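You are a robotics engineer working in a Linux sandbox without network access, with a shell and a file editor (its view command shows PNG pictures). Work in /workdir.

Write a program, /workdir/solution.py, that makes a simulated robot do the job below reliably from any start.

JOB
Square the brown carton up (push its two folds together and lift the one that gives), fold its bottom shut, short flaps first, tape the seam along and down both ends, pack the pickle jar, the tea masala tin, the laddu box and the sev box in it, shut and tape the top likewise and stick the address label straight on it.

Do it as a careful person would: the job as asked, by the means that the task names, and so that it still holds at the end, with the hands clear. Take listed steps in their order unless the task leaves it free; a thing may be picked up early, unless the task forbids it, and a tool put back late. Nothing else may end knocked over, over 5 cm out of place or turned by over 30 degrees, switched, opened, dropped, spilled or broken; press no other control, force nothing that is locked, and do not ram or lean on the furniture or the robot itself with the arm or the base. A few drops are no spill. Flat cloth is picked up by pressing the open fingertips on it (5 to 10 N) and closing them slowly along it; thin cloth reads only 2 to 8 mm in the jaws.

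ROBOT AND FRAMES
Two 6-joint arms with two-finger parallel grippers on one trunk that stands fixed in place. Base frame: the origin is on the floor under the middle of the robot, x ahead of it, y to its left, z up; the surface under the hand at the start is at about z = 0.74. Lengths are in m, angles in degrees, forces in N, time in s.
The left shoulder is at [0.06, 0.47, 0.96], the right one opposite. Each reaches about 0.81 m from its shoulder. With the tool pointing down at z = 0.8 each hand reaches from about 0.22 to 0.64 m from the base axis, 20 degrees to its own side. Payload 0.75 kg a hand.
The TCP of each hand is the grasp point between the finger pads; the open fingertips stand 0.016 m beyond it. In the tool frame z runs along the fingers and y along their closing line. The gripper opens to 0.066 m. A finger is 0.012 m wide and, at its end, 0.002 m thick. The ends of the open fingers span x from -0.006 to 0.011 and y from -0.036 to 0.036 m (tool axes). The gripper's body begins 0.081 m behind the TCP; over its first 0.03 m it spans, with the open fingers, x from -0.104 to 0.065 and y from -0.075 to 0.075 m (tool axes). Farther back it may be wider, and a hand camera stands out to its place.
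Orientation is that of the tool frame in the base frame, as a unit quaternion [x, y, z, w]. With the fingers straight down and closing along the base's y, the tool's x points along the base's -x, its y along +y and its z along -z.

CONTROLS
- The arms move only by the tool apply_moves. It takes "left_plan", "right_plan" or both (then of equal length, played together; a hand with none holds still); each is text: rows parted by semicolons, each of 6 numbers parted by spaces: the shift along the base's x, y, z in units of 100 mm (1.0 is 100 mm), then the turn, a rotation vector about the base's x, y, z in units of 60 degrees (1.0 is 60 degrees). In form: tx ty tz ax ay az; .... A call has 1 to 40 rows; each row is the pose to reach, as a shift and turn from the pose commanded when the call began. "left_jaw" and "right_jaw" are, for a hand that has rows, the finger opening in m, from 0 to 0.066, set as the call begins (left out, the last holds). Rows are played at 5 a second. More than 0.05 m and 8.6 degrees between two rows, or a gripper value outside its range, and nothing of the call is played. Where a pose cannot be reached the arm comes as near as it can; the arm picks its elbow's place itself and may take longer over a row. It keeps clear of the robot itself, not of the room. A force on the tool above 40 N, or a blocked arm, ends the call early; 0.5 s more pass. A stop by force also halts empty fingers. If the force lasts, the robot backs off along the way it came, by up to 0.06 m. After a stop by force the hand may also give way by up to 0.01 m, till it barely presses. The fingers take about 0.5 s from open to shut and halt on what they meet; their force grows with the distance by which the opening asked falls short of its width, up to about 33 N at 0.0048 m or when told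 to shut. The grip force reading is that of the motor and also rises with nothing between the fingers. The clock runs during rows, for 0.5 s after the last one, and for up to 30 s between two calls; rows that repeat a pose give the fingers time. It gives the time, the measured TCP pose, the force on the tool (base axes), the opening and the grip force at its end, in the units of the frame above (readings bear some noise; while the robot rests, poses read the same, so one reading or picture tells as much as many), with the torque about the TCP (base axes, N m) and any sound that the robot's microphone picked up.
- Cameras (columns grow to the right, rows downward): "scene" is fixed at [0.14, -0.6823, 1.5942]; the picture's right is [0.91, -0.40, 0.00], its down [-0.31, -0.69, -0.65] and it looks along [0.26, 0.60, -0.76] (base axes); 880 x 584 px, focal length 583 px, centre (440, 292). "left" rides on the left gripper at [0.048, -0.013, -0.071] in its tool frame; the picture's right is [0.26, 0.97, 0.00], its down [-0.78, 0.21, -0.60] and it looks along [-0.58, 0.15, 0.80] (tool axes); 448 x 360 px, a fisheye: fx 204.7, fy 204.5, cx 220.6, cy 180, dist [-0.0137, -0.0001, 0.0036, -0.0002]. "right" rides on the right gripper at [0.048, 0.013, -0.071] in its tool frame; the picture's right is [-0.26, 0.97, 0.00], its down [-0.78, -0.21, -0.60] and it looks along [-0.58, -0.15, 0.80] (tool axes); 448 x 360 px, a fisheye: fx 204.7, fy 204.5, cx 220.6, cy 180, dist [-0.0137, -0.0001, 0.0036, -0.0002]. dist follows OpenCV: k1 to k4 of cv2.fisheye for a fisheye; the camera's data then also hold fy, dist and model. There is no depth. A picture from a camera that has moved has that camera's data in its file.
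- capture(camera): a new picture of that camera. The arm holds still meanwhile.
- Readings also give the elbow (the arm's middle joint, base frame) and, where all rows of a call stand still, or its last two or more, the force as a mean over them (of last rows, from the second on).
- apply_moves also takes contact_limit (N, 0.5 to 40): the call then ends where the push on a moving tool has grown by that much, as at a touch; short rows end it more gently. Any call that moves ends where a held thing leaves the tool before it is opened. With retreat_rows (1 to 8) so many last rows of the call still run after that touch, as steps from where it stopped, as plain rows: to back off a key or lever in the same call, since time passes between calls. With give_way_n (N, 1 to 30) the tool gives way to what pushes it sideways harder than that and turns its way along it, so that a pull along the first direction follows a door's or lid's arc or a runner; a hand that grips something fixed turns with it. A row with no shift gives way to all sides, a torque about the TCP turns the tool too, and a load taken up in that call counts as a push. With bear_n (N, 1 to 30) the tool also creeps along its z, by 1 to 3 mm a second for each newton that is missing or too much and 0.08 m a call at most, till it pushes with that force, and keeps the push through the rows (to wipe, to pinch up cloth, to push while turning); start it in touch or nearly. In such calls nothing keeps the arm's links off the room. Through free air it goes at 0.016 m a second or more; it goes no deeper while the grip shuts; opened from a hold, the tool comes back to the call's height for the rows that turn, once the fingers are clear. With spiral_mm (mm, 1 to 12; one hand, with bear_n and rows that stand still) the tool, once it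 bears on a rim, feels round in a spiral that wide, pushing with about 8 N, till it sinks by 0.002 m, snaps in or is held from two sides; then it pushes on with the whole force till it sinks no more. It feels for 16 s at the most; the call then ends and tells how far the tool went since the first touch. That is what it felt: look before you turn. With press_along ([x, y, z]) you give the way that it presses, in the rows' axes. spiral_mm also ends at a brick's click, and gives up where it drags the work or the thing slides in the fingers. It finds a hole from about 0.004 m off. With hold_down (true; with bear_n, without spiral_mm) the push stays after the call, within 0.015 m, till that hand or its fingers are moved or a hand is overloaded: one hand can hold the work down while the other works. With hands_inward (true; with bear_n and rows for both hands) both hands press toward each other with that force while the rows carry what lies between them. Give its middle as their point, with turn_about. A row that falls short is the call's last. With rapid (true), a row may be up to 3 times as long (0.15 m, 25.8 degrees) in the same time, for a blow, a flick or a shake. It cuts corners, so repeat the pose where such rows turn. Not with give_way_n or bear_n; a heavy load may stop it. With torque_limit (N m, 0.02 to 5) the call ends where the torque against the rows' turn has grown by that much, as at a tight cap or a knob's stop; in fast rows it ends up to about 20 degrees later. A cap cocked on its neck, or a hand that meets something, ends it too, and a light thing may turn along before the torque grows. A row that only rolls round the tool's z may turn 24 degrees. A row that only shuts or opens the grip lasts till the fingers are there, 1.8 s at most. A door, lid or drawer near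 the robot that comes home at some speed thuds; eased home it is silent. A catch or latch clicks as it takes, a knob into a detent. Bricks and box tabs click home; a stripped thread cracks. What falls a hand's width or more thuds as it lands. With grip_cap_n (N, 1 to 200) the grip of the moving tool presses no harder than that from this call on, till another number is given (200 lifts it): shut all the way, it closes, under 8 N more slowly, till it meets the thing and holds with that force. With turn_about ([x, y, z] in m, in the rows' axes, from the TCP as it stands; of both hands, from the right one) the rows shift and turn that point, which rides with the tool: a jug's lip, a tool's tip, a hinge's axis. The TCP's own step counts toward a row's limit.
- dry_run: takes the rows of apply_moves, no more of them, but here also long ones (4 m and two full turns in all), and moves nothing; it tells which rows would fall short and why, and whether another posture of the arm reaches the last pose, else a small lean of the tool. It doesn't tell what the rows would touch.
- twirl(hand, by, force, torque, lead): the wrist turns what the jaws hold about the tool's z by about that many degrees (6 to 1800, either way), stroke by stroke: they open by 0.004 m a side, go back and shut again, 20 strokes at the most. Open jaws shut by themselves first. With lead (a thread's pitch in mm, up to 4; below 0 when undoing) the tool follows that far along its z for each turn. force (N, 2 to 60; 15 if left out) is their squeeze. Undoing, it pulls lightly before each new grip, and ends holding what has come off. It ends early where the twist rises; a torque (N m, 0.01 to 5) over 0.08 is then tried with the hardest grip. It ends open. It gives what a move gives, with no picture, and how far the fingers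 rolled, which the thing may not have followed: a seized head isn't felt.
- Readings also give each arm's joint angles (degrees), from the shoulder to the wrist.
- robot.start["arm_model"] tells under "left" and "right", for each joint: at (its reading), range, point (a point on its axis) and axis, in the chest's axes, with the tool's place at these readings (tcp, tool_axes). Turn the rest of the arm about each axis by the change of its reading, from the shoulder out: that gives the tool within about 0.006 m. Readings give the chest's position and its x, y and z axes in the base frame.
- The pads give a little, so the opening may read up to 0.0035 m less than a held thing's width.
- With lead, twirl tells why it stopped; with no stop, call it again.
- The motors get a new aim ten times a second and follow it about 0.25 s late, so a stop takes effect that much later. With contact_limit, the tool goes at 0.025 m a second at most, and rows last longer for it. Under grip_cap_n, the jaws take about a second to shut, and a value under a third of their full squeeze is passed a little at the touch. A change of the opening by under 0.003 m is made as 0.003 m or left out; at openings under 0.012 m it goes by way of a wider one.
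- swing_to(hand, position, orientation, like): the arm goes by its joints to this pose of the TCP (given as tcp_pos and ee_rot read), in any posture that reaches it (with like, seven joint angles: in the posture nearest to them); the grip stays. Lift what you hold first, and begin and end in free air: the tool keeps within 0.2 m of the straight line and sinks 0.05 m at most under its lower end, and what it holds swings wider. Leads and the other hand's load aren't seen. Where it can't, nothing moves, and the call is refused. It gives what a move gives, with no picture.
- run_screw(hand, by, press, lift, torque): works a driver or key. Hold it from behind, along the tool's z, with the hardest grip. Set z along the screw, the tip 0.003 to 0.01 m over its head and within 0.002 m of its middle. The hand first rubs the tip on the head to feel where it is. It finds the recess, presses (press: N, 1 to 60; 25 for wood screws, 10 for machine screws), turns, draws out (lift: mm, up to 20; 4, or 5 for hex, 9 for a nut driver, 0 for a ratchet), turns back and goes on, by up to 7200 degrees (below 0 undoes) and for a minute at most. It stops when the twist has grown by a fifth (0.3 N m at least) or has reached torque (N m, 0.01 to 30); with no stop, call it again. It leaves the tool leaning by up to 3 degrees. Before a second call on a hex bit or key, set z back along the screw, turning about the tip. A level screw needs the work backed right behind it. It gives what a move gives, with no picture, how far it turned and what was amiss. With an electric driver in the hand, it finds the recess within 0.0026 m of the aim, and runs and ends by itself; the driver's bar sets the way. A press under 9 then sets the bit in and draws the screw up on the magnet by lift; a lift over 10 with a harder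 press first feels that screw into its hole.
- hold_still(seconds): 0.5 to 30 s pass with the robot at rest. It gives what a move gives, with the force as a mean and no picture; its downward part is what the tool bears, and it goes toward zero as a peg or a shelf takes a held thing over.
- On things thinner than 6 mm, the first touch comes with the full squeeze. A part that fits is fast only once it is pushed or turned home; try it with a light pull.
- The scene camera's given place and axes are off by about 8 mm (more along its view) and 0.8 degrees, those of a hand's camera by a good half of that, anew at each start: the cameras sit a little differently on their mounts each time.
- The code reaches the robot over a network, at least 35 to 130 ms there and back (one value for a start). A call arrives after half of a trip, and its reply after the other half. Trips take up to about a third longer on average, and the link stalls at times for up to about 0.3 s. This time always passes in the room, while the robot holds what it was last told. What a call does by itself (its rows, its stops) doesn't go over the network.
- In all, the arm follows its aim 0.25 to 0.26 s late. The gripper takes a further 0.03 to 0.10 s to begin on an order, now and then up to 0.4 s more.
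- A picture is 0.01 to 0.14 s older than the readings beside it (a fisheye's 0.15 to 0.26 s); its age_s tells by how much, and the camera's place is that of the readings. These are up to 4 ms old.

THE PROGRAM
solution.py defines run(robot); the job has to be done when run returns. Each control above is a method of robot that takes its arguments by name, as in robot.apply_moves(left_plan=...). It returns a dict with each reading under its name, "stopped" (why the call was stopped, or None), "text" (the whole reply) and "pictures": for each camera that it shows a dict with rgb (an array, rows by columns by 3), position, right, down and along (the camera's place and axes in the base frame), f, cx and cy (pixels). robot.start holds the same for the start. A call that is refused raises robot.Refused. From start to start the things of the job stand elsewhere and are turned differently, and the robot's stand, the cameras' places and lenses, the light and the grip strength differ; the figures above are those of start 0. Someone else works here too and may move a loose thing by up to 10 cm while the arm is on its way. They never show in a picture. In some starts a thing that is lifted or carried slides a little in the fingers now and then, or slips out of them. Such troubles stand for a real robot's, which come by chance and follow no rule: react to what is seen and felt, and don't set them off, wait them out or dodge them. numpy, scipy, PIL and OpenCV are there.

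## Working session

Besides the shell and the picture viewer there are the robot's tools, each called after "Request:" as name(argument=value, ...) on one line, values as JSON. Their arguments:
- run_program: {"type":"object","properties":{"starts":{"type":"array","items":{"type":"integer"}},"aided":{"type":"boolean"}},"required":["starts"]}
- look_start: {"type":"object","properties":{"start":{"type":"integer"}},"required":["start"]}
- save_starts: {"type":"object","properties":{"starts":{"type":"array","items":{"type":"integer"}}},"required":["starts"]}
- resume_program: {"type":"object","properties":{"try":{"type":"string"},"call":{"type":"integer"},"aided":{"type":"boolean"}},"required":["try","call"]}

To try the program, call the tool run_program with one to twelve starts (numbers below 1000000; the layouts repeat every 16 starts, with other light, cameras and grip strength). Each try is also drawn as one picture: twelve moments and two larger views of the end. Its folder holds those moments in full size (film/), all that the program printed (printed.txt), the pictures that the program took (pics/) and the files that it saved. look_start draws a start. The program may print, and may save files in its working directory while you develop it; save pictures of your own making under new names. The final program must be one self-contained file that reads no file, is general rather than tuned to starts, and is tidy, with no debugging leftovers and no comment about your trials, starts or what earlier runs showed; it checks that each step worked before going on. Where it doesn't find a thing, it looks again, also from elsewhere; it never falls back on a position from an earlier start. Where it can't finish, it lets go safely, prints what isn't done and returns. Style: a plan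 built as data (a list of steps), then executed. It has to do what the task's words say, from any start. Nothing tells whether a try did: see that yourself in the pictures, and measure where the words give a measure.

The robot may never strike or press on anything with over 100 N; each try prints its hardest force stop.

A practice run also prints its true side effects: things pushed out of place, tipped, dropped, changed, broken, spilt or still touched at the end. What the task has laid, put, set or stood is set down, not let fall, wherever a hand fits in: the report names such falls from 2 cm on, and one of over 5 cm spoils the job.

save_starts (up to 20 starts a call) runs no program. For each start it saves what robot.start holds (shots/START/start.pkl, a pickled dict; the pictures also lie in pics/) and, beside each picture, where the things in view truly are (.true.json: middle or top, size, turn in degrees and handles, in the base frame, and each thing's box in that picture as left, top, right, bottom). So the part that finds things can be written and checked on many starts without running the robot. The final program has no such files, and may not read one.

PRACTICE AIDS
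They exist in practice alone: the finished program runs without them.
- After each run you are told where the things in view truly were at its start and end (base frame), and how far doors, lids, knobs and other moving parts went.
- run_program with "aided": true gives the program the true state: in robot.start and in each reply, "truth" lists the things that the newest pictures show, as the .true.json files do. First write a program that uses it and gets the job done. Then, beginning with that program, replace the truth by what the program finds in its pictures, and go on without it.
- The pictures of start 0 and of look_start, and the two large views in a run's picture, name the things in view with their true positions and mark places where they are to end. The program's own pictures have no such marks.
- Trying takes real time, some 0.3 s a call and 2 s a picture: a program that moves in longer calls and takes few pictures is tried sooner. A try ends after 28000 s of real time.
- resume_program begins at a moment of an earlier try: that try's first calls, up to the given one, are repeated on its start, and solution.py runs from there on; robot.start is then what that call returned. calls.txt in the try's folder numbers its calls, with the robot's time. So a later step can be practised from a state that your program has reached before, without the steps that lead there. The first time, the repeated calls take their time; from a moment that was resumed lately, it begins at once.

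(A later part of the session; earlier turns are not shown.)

```bash
cd /workdir; cat src/c_rig.py src/d_edges.py
```

```text
def friction_band(q):
    """How far each joint's order must lead its angle, in degrees, to move it backward and forward."""
    lever = (np.linalg.norm(UPPER_ARM) * np.sin(np.radians(q[1] + 11.2)) + FOREARM * np.sin(np.radians(q[1] + q[2]))) / 0.55
    half = vec(0.25, 0.4 + 1.0 * lever, 0.55, 0.22, 0.3, 0.2)
    middle = vec(0, -0.6 * lever, 0, 0, 0, 0)
    return middle - half, middle + half


class Rig:
    """Moves the two arms along paths given in true coordinates, and takes pictures."""

    def __init__(self, robot):
        self.robot = robot
        self.state = robot.start
        self.errors = {hand: ArmErrors(hand) for hand in HANDS}
        self.aim, self.wish, self.lead = {}, {}, {hand: np.zeros(6) for hand in HANDS}
        self.load = {hand: np.zeros((0, 4)) for hand in HANDS}
        self.solids = {"table": [Solid(Pose((0.7, 0, TABLE - 0.1)), (0.52, 1.0, 0.1))],
                       "trunk": [Solid(Pose((-0.1, 0, 0.63)), (0.275, 0.7, 0.205))]}
        for hand in HANDS:
            self.sync(hand)

    def read(self, hand):
        return Pose(self.state[hand + "_tcp_pos"], Rotation.from_quat(self.state[hand + "_ee_rot"]).as_matrix())

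    def joints(self, hand):
        return np.delete(np.array(self.state[hand + "_joint angles"], float), 2)

    def width(self, hand):
        return self.state[hand + "_width"]

    def force(self, hand):
        return np.array(self.state[hand + "_ft_force"], float)

    def pose(self, hand):
        """Where the tool truly is."""
        return self.errors[hand].true_pose(self.read(hand), self.joints(hand))

    def true_joints(self, hand):
        return self.wish[hand] + self.errors[hand].values[:6]

    def goal(self, hand):
        """Where the tool was last told to be."""
        return chain(hand, self.true_joints(hand))[2]

    def sync(self, hand):
        """Takes the arm's present place as the one it was told, so that the next move makes up for the rest."""
        self.wish[hand] = joints_for(hand, self.read(hand))[0]
        self.aim[hand] = chain(hand, self.wish[hand] + self.lead[hand])[2]

    def move(self, left=None, right=None, speed=0.12, spin=35.0, jaws=None, rest=0, by_joints=False, free=True,
             **options):
        """Takes the hands through waypoints in step with each other. Returns why it stopped early, if it did.

        free names the hands that end in free air (True: all that move)."""
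        ways = {hand: [way] if isinstance(way, Pose) else list(way)
                for hand, way in zip(HANDS, (left, right)) if way is not None}
        free = list(ways) if free is True else free or ()
        for hand in jaws or ():
            ways.setdefault(hand, [self.goal(hand)])
        count = max(len(way) for way in ways.values())
        ways = {hand: [self.goal(hand)] + way + [way[-1]] * (count - len(way)) for hand, way in ways.items()}
        rows = self._orders(self._paced(ways, min(speed / 5, 0.04), min(spin / 5, 7.0), by_joints))
        rows += [rows[-1]] * rest
        options.update({hand + "_jaw": float(np.clip(width, 0, 0.066)) for hand, width in (jaws or {}).items()})
        size = int(np.ceil(len(rows) / np.ceil(len(rows) / 40)))
        for first in range(0, len(rows), size):
            stopped = self._play(rows[first:first + size], options)
            if stopped:
                return stopped
        LOG('   mv', self.robot.n, *[(h[0], (self.goal(h).to(self.pose(h)) * np.repeat([1000, 57.3], 3)).round(0).astype(int).tolist(), self.force(h).round(0).astype(int).tolist()) for h in ways])
        for hand in free:
            self.sync(hand)
        return None

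    def balls(self, hand, angles=None, width=None):
        """The balls that cover an arm and its load at each of a series of true joint angles."""
        angles = [self.true_joints(hand)] if angles is None else angles
        on_tool = np.r_[hand_balls(hand, self.width(hand) if width is None else width), self.load[hand]]
        return np.array([arm_balls(hand, q, on_tool) for q in angles])

    def gaps(self, balls, touch=(), ignore=()):
        """For each set of balls, its least gap to the things in the room. The fingers may touch some of them."""
        least = np.full(len(balls), 1.0)
        for name, solids in self.solids.items():
            part = balls[:, FINGERS:] if name in touch else balls
            for solid in solids if name not in ignore else ():
                least = np.minimum(least, (solid.distance(part[..., :3]) - part[..., 3]).min(1))
        return least

    def room(self, hand, poses, width=None, touch=(), ignore=(), alone=True):
        """How much room an arm has along poses: the least of its gaps and of what keeps it from its limits."""
        angles, slack = ease(hand, poses)
        if slack < 0:
            return slack - 0.1
        balls = self.balls(hand, angles, width)
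        beside = 1.0 if alone else apart(balls, self.balls(other(hand))).min() - 0.02
        return min(slack, beside, self.gaps(balls, touch, ignore).min())

    def travel(self, left=None, right=None, jaws=None, speed=0.25, spin=42.0, rest=0):
        """Takes the hands through free air to poses, round whatever stands in the way."""
        targets = {hand: pose for hand, pose in zip(HANDS, (left, right)) if pose is not None}
        widths = {hand: (jaws or {}).get(hand, self.width(hand)) for hand in HANDS}
        ends = {hand: (self.true_joints(hand), joints_for(hand, targets[hand])[0] if hand in targets
                       else self.true_joints(hand)) for hand in HANDS}
        for routes in self._routes(ends, widths):
            ways = {hand: [chain(hand, q)[2] for q in routes[hand][1:]] for hand in targets}
            stopped = self.move(**ways, jaws=jaws, speed=speed, spin=spin, rest=rest, by_joints=True)
            if stopped:
                raise Failure("an arm was stopped on its way: " + stopped)
            return
        raise Failure("there is no free way for the " + " and ".join(targets) + " arm")

    def _routes(self, ends, widths):
        """Series of joint angles from start to end for both arms that keep clear of everything."""
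        dice = np.random.default_rng(0)

        def sweep(hand, route):
            share = np.linspace(0, 1, 13)[:, None]
            return self.balls(hand, np.concatenate([a + share * (b - a) for a, b in zip(route, route[1:])]), widths[hand])

        def clear(gaps, *sweeps):
            gone = np.r_[0, np.cumsum(sum(np.linalg.norm(np.diff(balls[:, 0], axis=0), axis=1) for balls in sweeps))]
            first, last = (min(0.7 * gap, gap - 0.003) for gap in gaps[[0, -1]])
            return (gaps >= np.minimum(np.minimum(first + 0.12 * gone, last + 0.12 * (gone[-1] - gone)), 0.022)).all()

        def detours(hand):
            start, end = ends[hand]
            yield [start, start + (end - start) / 3, end + (start - end) / 3, end]
            if np.abs(end - start).max() > 1.0:
                for size in np.linspace(0.03, 0.25, 150):
                    vias = []
                    for q, far in ((start, end), (end, start)):
                        pose = chain(hand, q + dice.uniform(0, 0.3) * (far - q) * dice.integers(2))[2]
                        pose = pose.shifted(size * (dice.normal(size=3) * 0.4 + Z * dice.random())).ahead(-size * dice.random())
                        angles, slack = ease(hand, [pose])
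                        vias += [angles[0]] if slack > 0.004 else []
                    if len(vias) == 2:
                        yield [start, *vias, end]

        found = {hand: [] for hand in HANDS}
        sources = {hand: detours(hand) for hand in HANDS}
        for _ in range(150):
            for hand in HANDS:
                route = next(sources[hand], None)
                balls = None if route is None else sweep(hand, route)
                if route is not None and clear(self.gaps(balls), balls):
                    found[hand].append((route, balls))
                    for partner, others in found[other(hand)][:6]:
                        if clear(apart(balls, others) - 0.015, balls, others):
                            yield {hand: route, other(hand): partner}

    def settle(self, left=None, right=None, within=0.002, tries=3, **options):
        """Moves to poses in free air and corrects till the hands are there."""
        targets = {hand: pose for hand, pose in zip(HANDS, (left, right)) if pose is not None}
        stopped = self.move(**targets, rest=1, **options)
        for _ in range(tries):
            off = {hand: pose for hand, pose in targets.items()
                   if (np.array(self.pose(hand).gap(pose)) > (within, 600 * within)).any()}
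            if stopped or not off:
                break
            stopped = self.move(**off, speed=0.04, rest=1)
        return stopped

    def _paced(self, ways, stride, swing, by_joints):
        """True joint angles at even paces along the ways."""
        dense = {hand: [way[0]] for hand, way in ways.items()}
        for hand, way in ways.items():
            q = self.true_joints(hand)
            for b in way[1:]:
                start, q = q, joints_for(hand, b)[0]
                parts = np.linspace(0, 1, 25)[1:] if by_joints else [1.0]
                dense[hand] += [chain(hand, start + t * (q - start))[2] if t < 1 else b for t in parts]
        costs = np.max([[max(a.gap(b)[0] / stride, a.gap(b)[1] / swing, 1e-6) for a, b in zip(way, way[1:])]
                        for way in dense.values()], axis=0)
        clock = np.r_[0, np.cumsum(costs)]
        ticks = np.linspace(0, clock[-1], int(np.ceil(clock[-1])) + 1)[1:]
        paces = {hand: [self.true_joints(hand)] for hand in ways}
        for place in np.interp(ticks, clock, np.arange(len(clock))):
            for hand, way in dense.items():
                i = min(int(place), len(way) - 2)
                pose = way[i].nudged((place - i) * way[i].to(way[i + 1]))
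                q, spare = joints_for(hand, pose)
                if (spare < 0.004 or (q < JOINT_RANGE[:, 0] + 3).any() or (q > JOINT_RANGE[:, 1] - 3).any()
                        or np.abs(q - paces[hand][-1]).max() > 45):
                    raise Failure(f"the {hand} arm can't follow its path {q.round(0)} {spare:.3f}")
                paces[hand].append(q)
        return paces

    def _orders(self, paces):
        """Rows of (pose to order, angles wished, lead), with each joint led by what its friction takes."""
        rows = [{hand: (self.aim[hand], self.wish[hand], self.lead[hand]) for hand in paces}]
        for k in range(1, len(next(iter(paces.values())))):
            row = {}
            for hand, angles in paces.items():
                wish = angles[k] - self.errors[hand].values[:6]
                lead = np.clip(rows[-1][hand][2] + 4 * (angles[k] - angles[k - 1]), *friction_band(wish))
                row[hand] = (chain(hand, wish + lead)[2], wish, lead)
            last = rows[-1]
            parts = int(np.max([np.array(last[hand][0].gap(row[hand][0])) / (0.048, 8.3) for hand in row])) + 1
            rows += [{hand: (last[hand][0].nudged(t * last[hand][0].to(row[hand][0])), *row[hand][1:]) for hand in row}
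                     for t in np.arange(1, parts + 1) / parts]
        return rows[1:]

    def _play(self, rows, options):
        scale = np.repeat([10.0, 3 / np.pi], 3)
        plans = {hand + "_plan": ";".join(" ".join(f"{v:.5f}" for v in self.aim[hand].to(row[hand][0]) * scale)
                                          for row in rows) for hand in rows[0]}
        self.state = self.robot.apply_moves(**plans, **options)
        stopped = self.state["stopped"] or ("out of reach" if "out of reach" in self.state["text"] else None)
        for hand, last in rows[-1].items():
            self.aim[hand], self.wish[hand], self.lead[hand] = last
            if stopped:
                self.lead[hand] = np.zeros(6)
                self.sync(hand)
        return stopped

    def view(self, camera):
        view = View(self.robot.capture(camera=camera)["pictures"][camera])
        if camera in HANDS:
            view.read, view.joints = view.pose, self.joints(camera)
            view.pose = self.errors[camera].true_camera(view.read, view.joints)
        return view


# ---------------------------------------------------------------- edges in pictures

def sample(image, pixels):
    return ndimage.map_coordinates(image, [pixels[..., 1], pixels[..., 0]], order=1, mode="nearest")


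def inside_picture(view, pixels, margin=3):
    height, width = view.rgb.shape[:2]
    return ((pixels >= margin) & (pixels <= vec(width - 1 - margin, height - 1 - margin))).all(-1)


def dark_areas(view, level=70):
    """Where the fingers, the arms and the rim of the lens hide the scene."""
    dark = (cv2.GaussianBlur(view.rgb, (0, 0), 1.0)[..., 0] < level).astype(np.uint8)
    dark = cv2.morphologyEx(dark, cv2.MORPH_OPEN, np.ones((7, 7), np.uint8))
    return cv2.dilate(dark, np.ones((7, 7), np.uint8)).astype(np.float32)


def spread(segments, pitch=0.008, trim=0.004):
    """Points along segments (start, end, inward direction), each with its tangent and inward direction."""
    rows = []
    for a, b, inward in segments:
        length = np.linalg.norm(b - a)
        for t in np.linspace(trim, length - trim, max(2, int(length / pitch))):
            rows.append([a + (b - a) * t / length, (b - a) / length, inward])
    return np.array(rows)


def trace(view, image, marks, reach, hidden=None, line=False):
    """Looks across each mark for a fall of the image from its inner to its outer side, or for a thin valley.

    Returns the pixel found, the normal there and the strength of the find (0 where it is hidden)."""
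    at = view.project(marks[:, 0])
    tangent = view.project(marks[:, 0] + 0.001 * marks[:, 1]) - at
    tangent /= np.linalg.norm(tangent, axis=1, keepdims=True) + 1e-9
    normal = tangent[:, ::-1] * vec(1, -1)
    inward = view.project(marks[:, 0] + 0.001 * marks[:, 2]) - at
    normal *= np.where((normal * inward).sum(1) > 0, -1.0, 1.0)[:, None]
    steps = np.arange(-reach - 4, reach + 4.01, 0.5)
    across = at[:, None] + steps[None, :, None] * normal[:, None]
    profile = np.mean([sample(image, across + k * tangent[:, None]) for k in (-2, -1, 0, 1, 2)], axis=0)
    if line:
        response = ndimage.gaussian_filter1d(profile, 3.0, order=2, axis=1) * 30
    else:
        response = -ndimage.gaussian_filter1d(profile, 2.0, order=1, axis=1) * 6
    weighted = response * (np.abs(steps) <= reach) * (1 - 0.4 * (steps / reach) ** 2)
    best = np.clip(weighted.argmax(1), 1, len(steps) - 2)
    low, mid, high = (response[np.arange(len(best)), best + k] for k in (-1, 0, 1))
    offset = steps[best] + 0.5 * np.clip(0.5 * (low - high) / np.minimum(low - 2 * mid + high, -1e-9), -1, 1)
    found = at + offset[:, None] * normal
    seen = inside_picture(view, found) & (mid >= low) & (mid >= high)
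    if hidden is not None:
        seen &= (sample(hidden, found) < 0.1) & (sample(hidden, at) < 0.1)
    return found, normal, np.where(seen, mid, 0.0)
```

```bash
cd /workdir; cat src/e_flat.py src/f_carton.py; cat dev/lib1.py
```

```text
# ---------------------------------------------------------------- the flat carton and the calibration on it

LENGTH, WIDTH, HEIGHT, FLAP, BOARD = 0.21, 0.14, 0.096, 0.07, 0.004


def card_colour(view):
    """1 where the picture has the colour of brown card, else 0."""
    r, g, b = np.moveaxis(cv2.GaussianBlur(view.rgb, (0, 0), 1.0).astype(np.float32), 2, 0)
    total = r + g + b + 30
    return (((r - g) / total > 0.03) & ((g - b) / total > 0.025) & ((g - b) / total < 0.15)).astype(np.float32)


def from_above(view, image, z, centre, half, pitch):
    """The image laid on a level, rows along x and columns along y; 0 outside the picture."""
    xs, ys = (centre[i] + np.arange(-half[i], half[i] + 1e-9, pitch) for i in (0, 1))
    points = np.stack(np.broadcast_arrays(xs[:, None], ys[None, :], z), -1)
    pixels = view.project(points).astype(np.float32)
    return cv2.remap(image, pixels[..., 0], pixels[..., 1], cv2.INTER_LINEAR), points


def flat_marks():
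    """The outline and the creases of the flat carton's upper layer; x runs along it from the short wall."""
    def at(u, v):
        return vec(u, v, min(0.0125, 0.0076 + (u + 0.175) / 28))
    edges = [(at(-0.1746, -0.044), at(-0.1746, 0.044), X), (at(0.175, -0.044), at(0.175, 0.044), -X)]
    lines = []
    for s in (-1, 1):
        edges += [(at(-0.172, s * 0.1145), at(-0.038, s * 0.1145), -s * Y),
                  (at(-0.032, s * 0.118), at(0.172, s * 0.118), -s * Y),
                  (at(-0.172, s * 0.05), at(-0.172, s * 0.114), X),
                  (at(0.1717, s * 0.05), at(0.1717, s * 0.118), -X)]
        lines += [(at(-0.172, s * 0.0439), at(-0.038, s * 0.0439), Y),
                  (at(-0.032, s * 0.0478), at(0.172, s * 0.0478), Y),
                  (at(-0.035, s * 0.05), at(-0.035, s * 0.112), X)]
    return spread(edges), spread(lines)


def placed(marks, pose):
    return np.stack([pose @ marks[:, 0], marks[:, 1] @ pose.R.T, marks[:, 2] @ pose.R.T], 1)


def search_flat(view):
    """The flat carton's rough pose by its colour and size, and how well they match (1 at best)."""
    pitch = 0.006
    evidence = (2 * card_colour(view) - 1) * (1 - dark_areas(view))
    plan, points = from_above(view, evidence, TABLE + 0.01, (0.42, 0.0), (0.45, 0.55), pitch)
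    grid = np.stack(np.meshgrid(*[np.arange(-40, 41) * pitch] * 2, indexing="ij"), -1)
    best = (-1.0, None)
    for yaw in range(-140, -39, 4):
        outside = (np.abs(grid @ turn(Z, yaw)[:2, :2]) - (0.175, 0.117)).max(-1)
        template = (outside < 0).astype(np.float32) - ((outside > 0) & (outside < 0.025))
        score = cv2.filter2D(plan, -1, template / np.abs(template).sum(), borderType=cv2.BORDER_CONSTANT)
        i, j = np.unravel_index(score.argmax(), score.shape)
        if score[i, j] > best[0]:
            best = (score[i, j], flat_pose(*points[i, j, :2], yaw))
    return best[1], best[0]


def resect_flat(view, carton):
    """The camera's pose in the flat carton's frame and that pose's covariance, or None."""
    edges, lines = (placed(marks, carton) for marks in flat_marks())
    rgb, hidden, first = view.rgb.astype(np.float32), dark_areas(view), view.pose
    chroma = 500 * (rgb[..., 0] - rgb[..., 1]) / (rgb.sum(2) + 30)
    for reach in (18, 12, 7, 4, 3, 2.5):
        if reach > 3:
            finds = [(edges, *trace(view, chroma, edges, reach, hidden), 12)]
        else:
            finds = [(edges, *trace(view, rgb[..., 0] - 0.5 * rgb[..., 2], edges, reach, hidden), 12),
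                     (lines, *trace(view, rgb.mean(2), lines, reach, hidden, line=True), 3)]
        marks, found, normal = (np.concatenate([f[k][f[3] > f[4]] for f in finds]) for k in range(3))

        def misfit(six):
            gaps = ((view.project(marks[:, 0], first.nudged(six)) - found) * normal).sum(1)
            return np.r_[gaps, six * np.repeat([12, 3], 3) * reach]
        fit = least_squares(misfit, first.to(view.pose), loss="cauchy", f_scale=reach / 6, x_scale=0.01)
        view.pose = first.nudged(fit.x)
    seen, view.pose = view.pose, first
    if (np.abs(fit.fun[:-6]) < 0.7).sum() < 110:
        return None
    axes = np.kron(np.eye(2), carton.R)
    return carton.inv() @ seen, axes.T @ np.linalg.inv(fit.jac.T @ fit.jac) @ axes * 0.25


def solve_errors(sightings, carton):
    """The errors of both arms and the carton's pose that explain the sightings, and each one's misfit."""
    floor = np.diag([0.0004 ** 2] * 3 + [0.0012 ** 2] * 3)
    weights = [np.linalg.inv(np.linalg.cholesky(s["covariance"] + floor)) for s in sightings]

    def unpack(x):
        errors = {hand: ArmErrors(hand, x[12 * i:12 * i + 12] * ArmErrors.SPREAD) for i, hand in enumerate(HANDS)}
        return errors, carton.nudged(vec(x[24], x[25], 0, 0, 0, 5 * x[26]) * 0.05)

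    def misfit(x):
        errors, pose = unpack(x)
        return np.concatenate([w @ s["camera"].to(pose.inv() @ errors[s["hand"]].true_camera(s["read"], s["joints"]))
                               for w, s in zip(weights, sightings)] + [x])
    fit = least_squares(misfit, np.zeros(27), loss="soft_l1", f_scale=2.0, max_nfev=25)
    return *unpack(fit.x), np.linalg.norm(fit.fun[:-27].reshape(-1, 6), axis=1)


def sight_flat(view, hand):
    rough, score = search_flat(view)
    result = resect_flat(view, rough) if score > 0.35 else None
    if result is None:
        return None
    return dict(hand=hand, read=view.read, joints=view.joints, camera=result[0], covariance=result[1], rough=rough)


def survey_poses(hand, target, mount, count):
    """Tool poses that look at a target from many sides and so tell most about the arm's errors."""
    gaze = mount.R @ unit(vec(0, -0.3, 1))
    toward = heading(target - shoulder(hand))
    choices = []
    for lean, swing, roll, distance in np.array(np.meshgrid(
            (10, 30, 50), range(-120, 121, 40), range(-120, 121, 30), (0.22, 0.3))).reshape(4, -1).T:
        R = turn(Z, toward + swing) @ turn(Y, 90 - lean) @ turn(X, roll - swing) @ TOOL_AXES
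        pose = Pose(target - R @ (distance * gaze + mount.p), R)
        q, spare = joints_for(hand, pose)
        body = pose @ HAND_CORNERS
        if (spare > 0.02 and abs(q[3]) < 80 and abs(q[5]) < 125 and 25 < q[4] < 105 and (R @ gaze)[2] < -0.7
                and body[:, 2].min() > 0.87 and (body[:, 0] - 0.5 * (body[:, 2] - TABLE)).max() < 0.48
                and body[:, 0].min() > 0.17):
            effect = np.c_[jacobian(hand, q, pose @ mount.p), np.kron(np.eye(2), R)] * ArmErrors.SPREAD
            choices.append((pose, q, effect / np.repeat([0.0015, 0.003], 3)[:, None]))
    known, chosen = np.eye(12), []
    for _ in range(count):
        choice = choices.pop(int(np.argmax([np.linalg.slogdet(known + c[2].T @ c[2])[1] for c in choices])))
        known += choice[2].T @ choice[2]
        chosen.append(choice)
    return [c[0] for c in sorted(chosen, key=lambda c: c[1][5] + 0.5 * c[1][3])]


def parked(hand):
    return tool(vec(0.33, 0.43 * SIDE[hand], 1.02), -Z, Y)


def calibrate(rig):
    """Looks at the flat carton from many sides with both hands and sets the arms' errors. Returns its pose."""
    sightings, carton = [], None
    mounts = {hand: rig.read(hand).inv() @ View(rig.robot.start["pictures"][hand]).pose for hand in HANDS}
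    rig.move(left=parked("left"), right=tool(vec(0.33, -0.08, 1.02), -Z, Y), speed=0.2, by_joints=True, rest=1)
    carton, score = search_flat(rig.view("right"))
    for hand in ("right", "left"):
        for pose in survey_poses(hand, carton.p, mounts[hand], 7):
            rig.move(**{hand: pose}, speed=0.2, spin=40, by_joints=True, rest=2)
            sighting = sight_flat(rig.view(hand), hand)
            if sighting:
                sightings.append(sighting)
        rig.move(**{hand: parked(hand)}, speed=0.2, spin=40, by_joints=True)
    rig.errors, carton, misfits = solve_errors(sightings, carton)
    LOG('calibrated', carton.p, heading(carton.R[:, 0]), misfits.round(1), [rig.errors[h].values for h in HANDS])
    return carton


# ---------------------------------------------------------------- the erected carton

WALLS = {"front": (Y, LENGTH / 2, 0.048), "back": (-Y, LENGTH / 2, 0.048),
         "left": (-X, WIDTH / 2, 0.044), "right": (X, WIDTH / 2, 0.044)}
ENDS = {"bottom": -1.0, "top": 1.0}


def cos_sin(degrees):
    return np.cos(np.radians(degrees)), np.sin(np.radians(degrees))


class Carton:
    """The carton's pose (x along it, z toward its top), the angle of its corner and those of its flaps (90: shut)."""

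    def __init__(self, pose, corner=90.0, flaps=None):
        self.pose, self.corner = pose, corner
        self.flaps = {(wall, end): 0.0 for wall in WALLS for end in ENDS}
        self.flaps.update(flaps or {})

    def moved(self, pose):
        return Carton(pose, self.corner, self.flaps)

    def wall(self, name):
        """The frame of a wall: in its middle, y outward and z toward the carton's top."""
        c, s = cos_sin(self.corner)
        side = WALLS[name][0].sum()
        middle, out = (vec(-c, s, 0) * WIDTH / 2, Y) if name in ("front", "back") else (X * LENGTH / 2, vec(s, c, 0))
        return self.pose @ Pose(side * (middle + out * BOARD / 2), np.column_stack([np.cross(side * out, Z), side * out, Z]))

    def flap(self, name, end, angle=None):
        """The frame of a flap: on its hinge, y out of its outer face and z toward its free edge."""
        angle = self.flaps[name, end] if angle is None else angle
        return self.wall(name) @ Pose(ENDS[end] * WALLS[name][2] * Z, turn(Y, 90 - 90 * ENDS[end]) @ turn(X, angle))

    def panels(self):
        """Walls and flaps as solids, by name."""
        panels = {}
        for name, (_, half, height) in WALLS.items():
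            panels[name] = Solid(self.wall(name), (half + BOARD / 2, BOARD / 2, height))
            for end in ENDS:
                panels[name, end] = Solid(self.flap(name, end).ahead(FLAP / 2), (half - 0.003, BOARD / 2, FLAP / 2))
        return panels
exec(open('/workdir/dev/e_7.py').read().split('def run')[0])
def clamp(B,hand,tail,lean,gap,at=(0,0),flip=1):
    """open fingertips on an end wall; tail: direction (box frame) in the wall toward the hand"""
    s=-SIDE[hand]*np.sign(B.R[1,0]*-1)  # +1: wall at +x
    n=s*X; z=-(cs(lean)[0]*n+cs(lean)[1]*tail); y=np.cross(n,tail)*flip
    T=tool(n*(0.109+gap)+vec(0,*at),z,y)
    low=-0.006 if T.R[:,0]@n>0 else 0.007
    return B@T.shifted(T.R@vec(-low,0,-0.016))
def pinch(B,hand,ang,end=-1,flip=1,y=0.0,deep=0.016):
    """pads on a short flap; ang: degrees of the hand's tail from the flap's own direction toward -y of the box"""
    s=-SIDE[hand]*np.sign(B.R[1,0]*-1)
    tail=end*Z*cs(ang)[0]-Y*cs(ang)[1]
    return B@tool(vec(s*0.107,y,end*(0.114-deep)),-tail,X*flip)
BOXC=np.array([(x,y,z) for x in (-.1,.1) for y in (-.074,.074) for z in (-.118,.118)])
import itertools
def attitudes(out,leans,sways,rolls):
    """tool axes pointing down, the tail leaning toward out and across it"""
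    across=np.cross(Z,out)
    return [turn(out,-sw)@turn(across,le)@tool(vec(0,0,0),-Z,turn(Z,ro)@across).R for le in leans for sw in sways for ro in rolls]
def fold_way(K,wall,end,R,stops,x=0.0):
    return [Pose(K.flap(wall,end,a)@vec(x,0.006-sink,r),R).ahead(-0.012) for a,r,sink in stops]
def best_pair(rig,ways,width,**kw):
    ranked={}
    for h,options in ways.items():
        sc=[(min(rig.room(h,w,width,**kw),0.03)-0.002*np.abs(ease(h,w)[0][:,[3,5]]).max()/90,i) for i,w in enumerate(options)]
        ranked[h]=[(s,i,rig.balls(h,ease(h,options[i])[0],width)) for s,i in sorted(sc,reverse=True)[:25]]
    s,i,j=max((min(a[0],b[0],apart(a[2],b[2]).min()-0.02)+0.1*(a[0]+b[0]),a[1],b[1]) for a in ranked['left'] for b in ranked['right'])
    LOG('pair',round(s,4),i,j)
    return {'left':i,'right':j}
def grasp(K,wall,end,ang,flip,x=0.0,deep=0.016):
    F=K.flap(wall,end)
    return F@tool(vec(x,0,FLAP-deep),-turn(Y,ang)@Z,Y*flip)
def carry(rig,K,E,walls,end,angs,xs,lift=0.015):
    B=K.pose; way=carry_way(K,E,lift); E=way(1)
    opts=list(itertools.product(angs,(1,-1),xs)); ways={h:[[grasp(K.moved(way(a)),walls[h],end,*o) for a in np.linspace(0,1,5)] for o in opts] for h in HANDS}
    ok={h:[i for i,w in enumerate(ways[h]) if rig.room(h,[w[0].ahead(-0.04),w[0]],0.04,touch=['carton'])>0.004] for h in HANDS}
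    pick=best_pair(rig,{h:[ways[h][i] for i in ok[h]] for h in HANDS},0.0,ignore=['carton']); o={h:opts[ok[h][pick[h]]] for h in HANDS}; LOG(o)
    def hands(P,back=0): return {h:grasp(K.moved(P),walls[h],end,*o[h]).ahead(-back) for h in HANDS}
    rig.travel(**hands(B,0.045),jaws={'left':0.04,'right':0.04},rest=1)
    rig.move(**hands(B,0.02),speed=0.06); rig.move(**hands(B),speed=0.05,rest=1)
    rig.move(jaws={'left':0,'right':0},rest=4,free=False); LOG(rig.width('left'),rig.width('right'))
    W=[hands(way(a)) for a in np.linspace(0,1,17)[1:]]
    rig.move(**{h:[w[h] for w in W] for h in HANDS},speed=0.08,spin=25,free=False,rest=1)
    rig.move(jaws={'left':0.03,'right':0.03},rest=3)
    rig.move(**{h:p.shifted(Z*0.045) for h,p in hands(E).items()}); return TRUE_CARTON(rig,'carried',old=K.moved(E))
def fold(rig,K,walls,end,stops,hold,xs=(0,),leans=(5,15,25),look=True):
    rig.solids['carton']=[s for n,s in K.panels().items() if n not in [(w,end) for w in walls.values()]]
    opts={h:list(itertools.product(attitudes(K.wall(walls[h]).R[:,1],leans,(-30,-15,0,15,30),range(0,360,45)),xs)) for h in HANDS}
    ways={h:[fold_way(K,walls[h],end,R,stops,x) for R,x in opts[h]] for h in HANDS}
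    pick=best_pair(rig,ways,0.0,touch=['carton'])
    rig.solids['carton']=list(K.panels().values())
    W={h:ways[h][pick[h]] for h in HANDS}
    rig.travel(**{h:W[h][0] for h in HANDS},jaws={'left':0,'right':0})
    for k in range(2,len(stops),2):
        rig.move(**{h:W[h][k-1:k+1] for h in HANDS},speed=0.06,free=False,rest=1); TRUE_CARTON(rig,str(stops[k]),old=K)
    rig.state=rig.robot.hold_still(seconds=hold)
    rig.move(**{h:[W[h][-1].ahead(-0.05),W[h][-1].ahead(-0.09)] for h in HANDS},speed=0.1,rest=2)
    return TRUE_CARTON(rig,'rest',old=Carton(K.pose,90,{**K.flaps,**{(w,end):stops[-1][0]-45 for w in walls.values()}}))
def bent(K,end,**a): return Carton(K.pose,K.corner,{**K.flaps,**{(w,end):v for w,v in a.items()}})
def top_frame(K,end):
    """on the long flaps' hinge level, x along the seam toward the robot's right, z up"""
    x=K.pose.R[:,0]*np.sign(-K.pose.R[1,0]); x=unit(x*vec(1,1,0))
    return Pose(K.pose@(ENDS[end]*0.048*Z),np.column_stack([x,np.cross(Z,x),Z]))
def wedge(F,hand,tilt,sway,flip,y):
    s=-SIDE[hand]; R=turn(X,sway)@turn(Y,s*tilt)
    tip=vec(-s*0.049,y,-0.007)
    return F@tool(tip+R@vec(s*0.034,0,0.016),R@-Z,R@X*flip)

def push_options(rig,K,hand,wall,end,stops,xs,leans=(5,15,25,35),width=0.0,alone=False,ignore=()):
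    F=top_frame(K,end); sg=np.sign(K.flap(wall,end).R[:,0]@F.R[:,0])
    rig.solids['carton']=[s for n,s in K.panels().items() if n!=(wall,end) and n not in ignore]
    opts=list(itertools.product(attitudes(K.wall(wall).R[:,1],leans,(-30,-15,0,15,30),range(0,360,45)),xs))
    ways=[fold_way(K,wall,end,R,stops,sg*x) for R,x in opts]
    sc=[min(rig.room(hand,w,width,touch=['carton'],alone=alone),0.02)-0.002*np.abs(ease(hand,w)[0][:,[3,5]]).max()/90-0.1*abs(o[1]-xs[0]) for w,o in zip(ways,opts)]
    i=int(np.argmax(sc)); LOG('push',hand,wall,round(sc[i],4),i,opts[i][1]); rig.solids['carton']=list(K.panels().values())
    return ways[i]
exec(open('/workdir/dev/gunlib.py').read())
GRIP=tool(vec(-0.188,0.038,-0.004),turn(Y,-48)@-Z,-Y)
GUN_BALLS=np.array([(0,0,z,0.014) for z in (-0.014,0.014)]+[(-0.035,0.01,z,0.022) for z in (-0.008,0.008)]+[(-0.107+0.028*cs(a)[0],0.06+0.028*cs(a)[1],0,0.031) for a in range(0,360,60)]+[(x,0.01,-0.015,0.018) for x in (-0.07,-0.1,-0.13,-0.16)]+[(x,0.038,0,0.018) for x in (-0.18,-0.21,-0.245,-0.275)])
def gun_at(F,x,z,lean,y=0.0):
    """roller axis at (x,y,z) of the top frame; travel toward -x"""
    gx=-Z*cs(lean)[0]+X*cs(lean)[1]
    return F@Pose((x,y,z),np.column_stack([gx,np.cross(-Y,gx),-Y]))
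def press_pose(F,x,y,z,R): return F@Pose((x,y,z),R).ahead(-0.016)
def TRUE_GUN(rig):
    """gun pose in the world from the truth's two points, its roll from the hand"""
    t=rig.robot.truth.get('red tape gun'); T=rig.pose('right')
    if t is None or globals().get('FAKE'): return T@GRIP.inv()
    h=np.array(t['handles'][0]); c=np.array(t['centre']); G0=T@GRIP.inv(); d=G0.R.T@(c-h)
    pitch=np.degrees(np.arctan2(d[2],d[0])); R=G0.R@turn(Y,-pitch); d=R.T@(c-h); R=R@turn(Z,heading(d)-10.25)
    return Pose((h+c)/2-R@vec(-0.186,0.0465,0),R)
def gunlog(rig,F,tag):
    g=F.inv()@TRUE_GUN(rig); e=(rig.pose('right')@GRIP.inv()).inv()@TRUE_GUN(rig)
    LOG('  GUN',tag,(g.p*1000).round(0),'lean',np.degrees(np.arctan2(g.R[0,0],-g.R[2,0])).round(1),'side',np.degrees(np.arcsin(g.R[1,0])).round(1),'inhand',((e@vec(-0.188,0.038,0)-vec(-0.188,0.038,0))*1000).round(0),np.degrees(rotvec(e.R))[1:].round(1),'w',rig.width('right'),'F',(F.R.T@rig.force('right')).round(0),'Ty',(F.R.T@rig.state['right_torque'])[1].round(2))
def anchor_way(rig,K,F,sweep,xs,ys):
    opts=list(itertools.product(attitudes(Y,(15,30,45),(-40,-20,0,20,40),range(0,360,45)),xs,ys))
    ways=[[press_pose(F,x,y,z,R) for z in (0.04,0.01,-0.012)] for R,x,y in opts]
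    sc=[min(rig.room('left',w[:2],0.0,touch=['carton']),0.02) for w in ways]
    sc=[min(s,apart(sweep,rig.balls('left',ease('left',w[1:2])[0],0.0)).min()) if s>0 else s-1 for s,w in zip(sc,ways)]
    i=int(np.argmax(sc)); LOG('anchor',round(sc[i],4),i,opts[i][1:]); return ways[i]
ROLLER=Pose((0.002,0.005,0))
def inspect(rig,F,spots):
    for tgt,gaze,dist in spots:
        best=[]
        for ro in range(0,360,30):
            M=mount_of(None,'left'); g=F.R@unit(vec(*gaze)); cam=tool(F@vec(*tgt)-g*dist,g,turn(g,ro)@np.cross(g,vec(0.3,0.2,1))); cam=Pose(cam.p,cam.R@turn(X,-17))
            T=cam@Pose(M.p,Rotation.from_matrix(M.R).as_matrix()).inv(); best.append((min(rig.room('left',[T],0.066,alone=False),0.03)-1e-5*np.abs(ease('left',[T])[0][0,[3,5]]).sum(),ro,T))
        s,ro,T=max(best,key=lambda b:b[0]); LOG('look',round(s,3),ro)
        if s>0.005: rig.travel(left=T,jaws={'left':0.066},rest=2); rig.view('left')
def box_points(K): return np.array([s.pose@(s.half*vec(*c)) for s in K.moved(Pose()).panels().values() for c in itertools.product((-1,1),repeat=3)])
def carry_way(K,E,lift):
    B=K.pose; pts=box_points(K)
    def way(a):
        P=B.nudged(a*B.to(E)); low=(P@pts)[:,2].min()
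        return P.shifted(Z*(TABLE-low+lift*min(1,8*a,8*(1-a))))
    return way
def hug_pose(K,wall,near,beta,tau,flip,gap,e=0.033,dz=-0.008):
    W=K.wall(wall); m=X*np.sign(W.R[:,0]@K.wall(near).R[:,1]); c,s=cs(beta)
    y=-Y*c+m*s; z=-(Y*s+m*c)*cs(tau)[0]+Z*cs(tau)[1]
    T=tool(m*(0.074-e)+Y*(0.002+gap)+Z*dz,z,y*flip)
    low=-0.006 if T.R[:,0]@Y>0 else 0.006
    return W@T.shifted(T.R@vec(-low,0.033*flip,-0.016))
def hug(rig,K,E,walls,near,pen=0.016):
    way=carry_way(K,E,0.008)
    opts=list(itertools.product((35,45,55),(15,25,35,45,55),(1,-1)))
    ways={h:[[hug_pose(K.moved(way(a)),walls[h],near,*o,0) for a in np.linspace(0,1,5)] for o in opts] for h in HANDS}
    ok={h:[i for i,w in enumerate(ways[h]) if rig.room(h,[hug_pose(K,walls[h],near,*opts[i],0.01).ahead(-0.04),w[0]],0.066,touch=['carton'])>0.002] for h in HANDS}
    LOG({h:[(opts[i],round(rig.room(h,ways[h][i],0.066,ignore=['carton']),3)) for i in ok[h]] for h in HANDS})
    pick=best_pair(rig,{h:[ways[h][i] for i in ok[h]] for h in HANDS},0.066,ignore=['carton']); o={h:opts[ok[h][pick[h]]] for h in HANDS}; LOG(o)
    def hands(P,gap,back=0): return {h:hug_pose(K.moved(P),walls[h],near,*o[h],gap).ahead(-back) for h in HANDS}
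    rig.travel(**hands(K.pose,0.008,0.04),jaws={'left':0.066,'right':0.066},rest=1)
    rig.move(**hands(K.pose,0.008),speed=0.05,rest=1)
    rig.move(**hands(K.pose,-pen),speed=0.03,rest=2,free=False); TRUE_CARTON(rig,'hugged',old=K)
    W=[hands(way(a),-pen) for a in np.linspace(0,1,17)[1:]]
    rig.move(**{h:[w[h] for w in W[:2]] for h in HANDS},speed=0.05,spin=25,free=False,rest=1); k=TRUE_CARTON(rig,'lifted',old=K.moved(way(1/8)))
    if k.pose.gap(way(1/8))[0]>0.025: LOG('FAIL',way(1/8).p); return None
    rig.move(**{h:[w[h] for w in W[2:8]] for h in HANDS},speed=0.08,spin=25,free=False); k=TRUE_CARTON(rig,'half',old=K.moved(way(0.5)))
    if k.pose.gap(way(0.5))[0]>0.04: LOG('FAIL',way(0.5).p); return None
    rig.move(**{h:[w[h] for w in W[8:]] for h in HANDS},speed=0.08,spin=25,free=False,rest=1); TRUE_CARTON(rig,'down',old=K)
    rig.move(**hands(way(1),0.008),speed=0.05); rig.move(**hands(way(1),0.008,0.05)); return TRUE_CARTON(rig,'free',old=K.moved(way(1)))
def spread_flaps(rig,K,walls,end,top,hold,sways=(-30,-15,0,15,30),leans=(-10,0,10)):
    rig.solids['carton']=[s for n,s in K.panels().items() if n not in [(w,end) for w in walls.values()]]
    stops=[(25,0.085),(20,0.055),(0,0.052),(-30,0.05),(-60,0.048),(top,0.045)]
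    opts={h:attitudes(K.wall(walls[h]).R[:,1],leans,sways,range(0,360,45)) for h in HANDS}
    ways={h:[[Pose(K.flap(walls[h],end,a)@vec(0,-0.006,r),R).ahead(-0.012) for a,r in stops] for R in opts[h]] for h in HANDS}
    pick=best_pair(rig,ways,0.0,touch=['carton'])
    rig.solids['carton']=list(K.panels().values())
    W={h:ways[h][pick[h]] for h in HANDS}
    rig.travel(**{h:W[h][0] for h in HANDS},jaws={'left':0,'right':0})
    for k in (1,3): rig.move(**{h:W[h][k:k+2 if k==1 else 9] for h in HANDS},speed=0.06,free=False,rest=1); TRUE_CARTON(rig,str(k),old=K)
    rig.state=rig.robot.hold_still(seconds=hold)
    rig.move(**{h:[W[h][-2],W[h][-3],W[h][-3].shifted(Z*0.04)] for h in HANDS},speed=0.1,rest=2)
    return TRUE_CARTON(rig,'rest',old=bent(K,end,**{w:top*0.58 for w in walls.values()}))
def peek(rig,hand,tgt,gaze,dist):
    best=[]
    for ro in range(0,360,15):
        M=mount_of(None,hand); g=unit(vec(*gaze)); cam=tool(vec(*tgt)-g*dist,g,turn(g,ro)@np.cross(g,vec(0.3,0.2,1))); cam=Pose(cam.p,cam.R@turn(X,-17))
        T=cam@Pose(M.p,Rotation.from_matrix(M.R).as_matrix()).inv(); best.append((min(rig.room(hand,[T],0.066,alone=False),0.03)-1e-5*np.abs(ease(hand,[T])[0][0,[3,5]]).sum(),ro,T))
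    s,ro,T=max(best,key=lambda b:b[0]); LOG('look',round(s,3),ro)
    if s>0.005: rig.travel(**{hand:T},jaws={hand:0.066},rest=2); return rig.view(hand)
def label_grip(psi,phi,flip,deep=0.013):
    """in the label frame: origin mid of the free end, x along the label, z up"""
    R=turn(Y,phi)
    return tool(vec(deep,0,0),R@turn(Z,psi)@X,R@Z*flip).ahead(-0.016)
```

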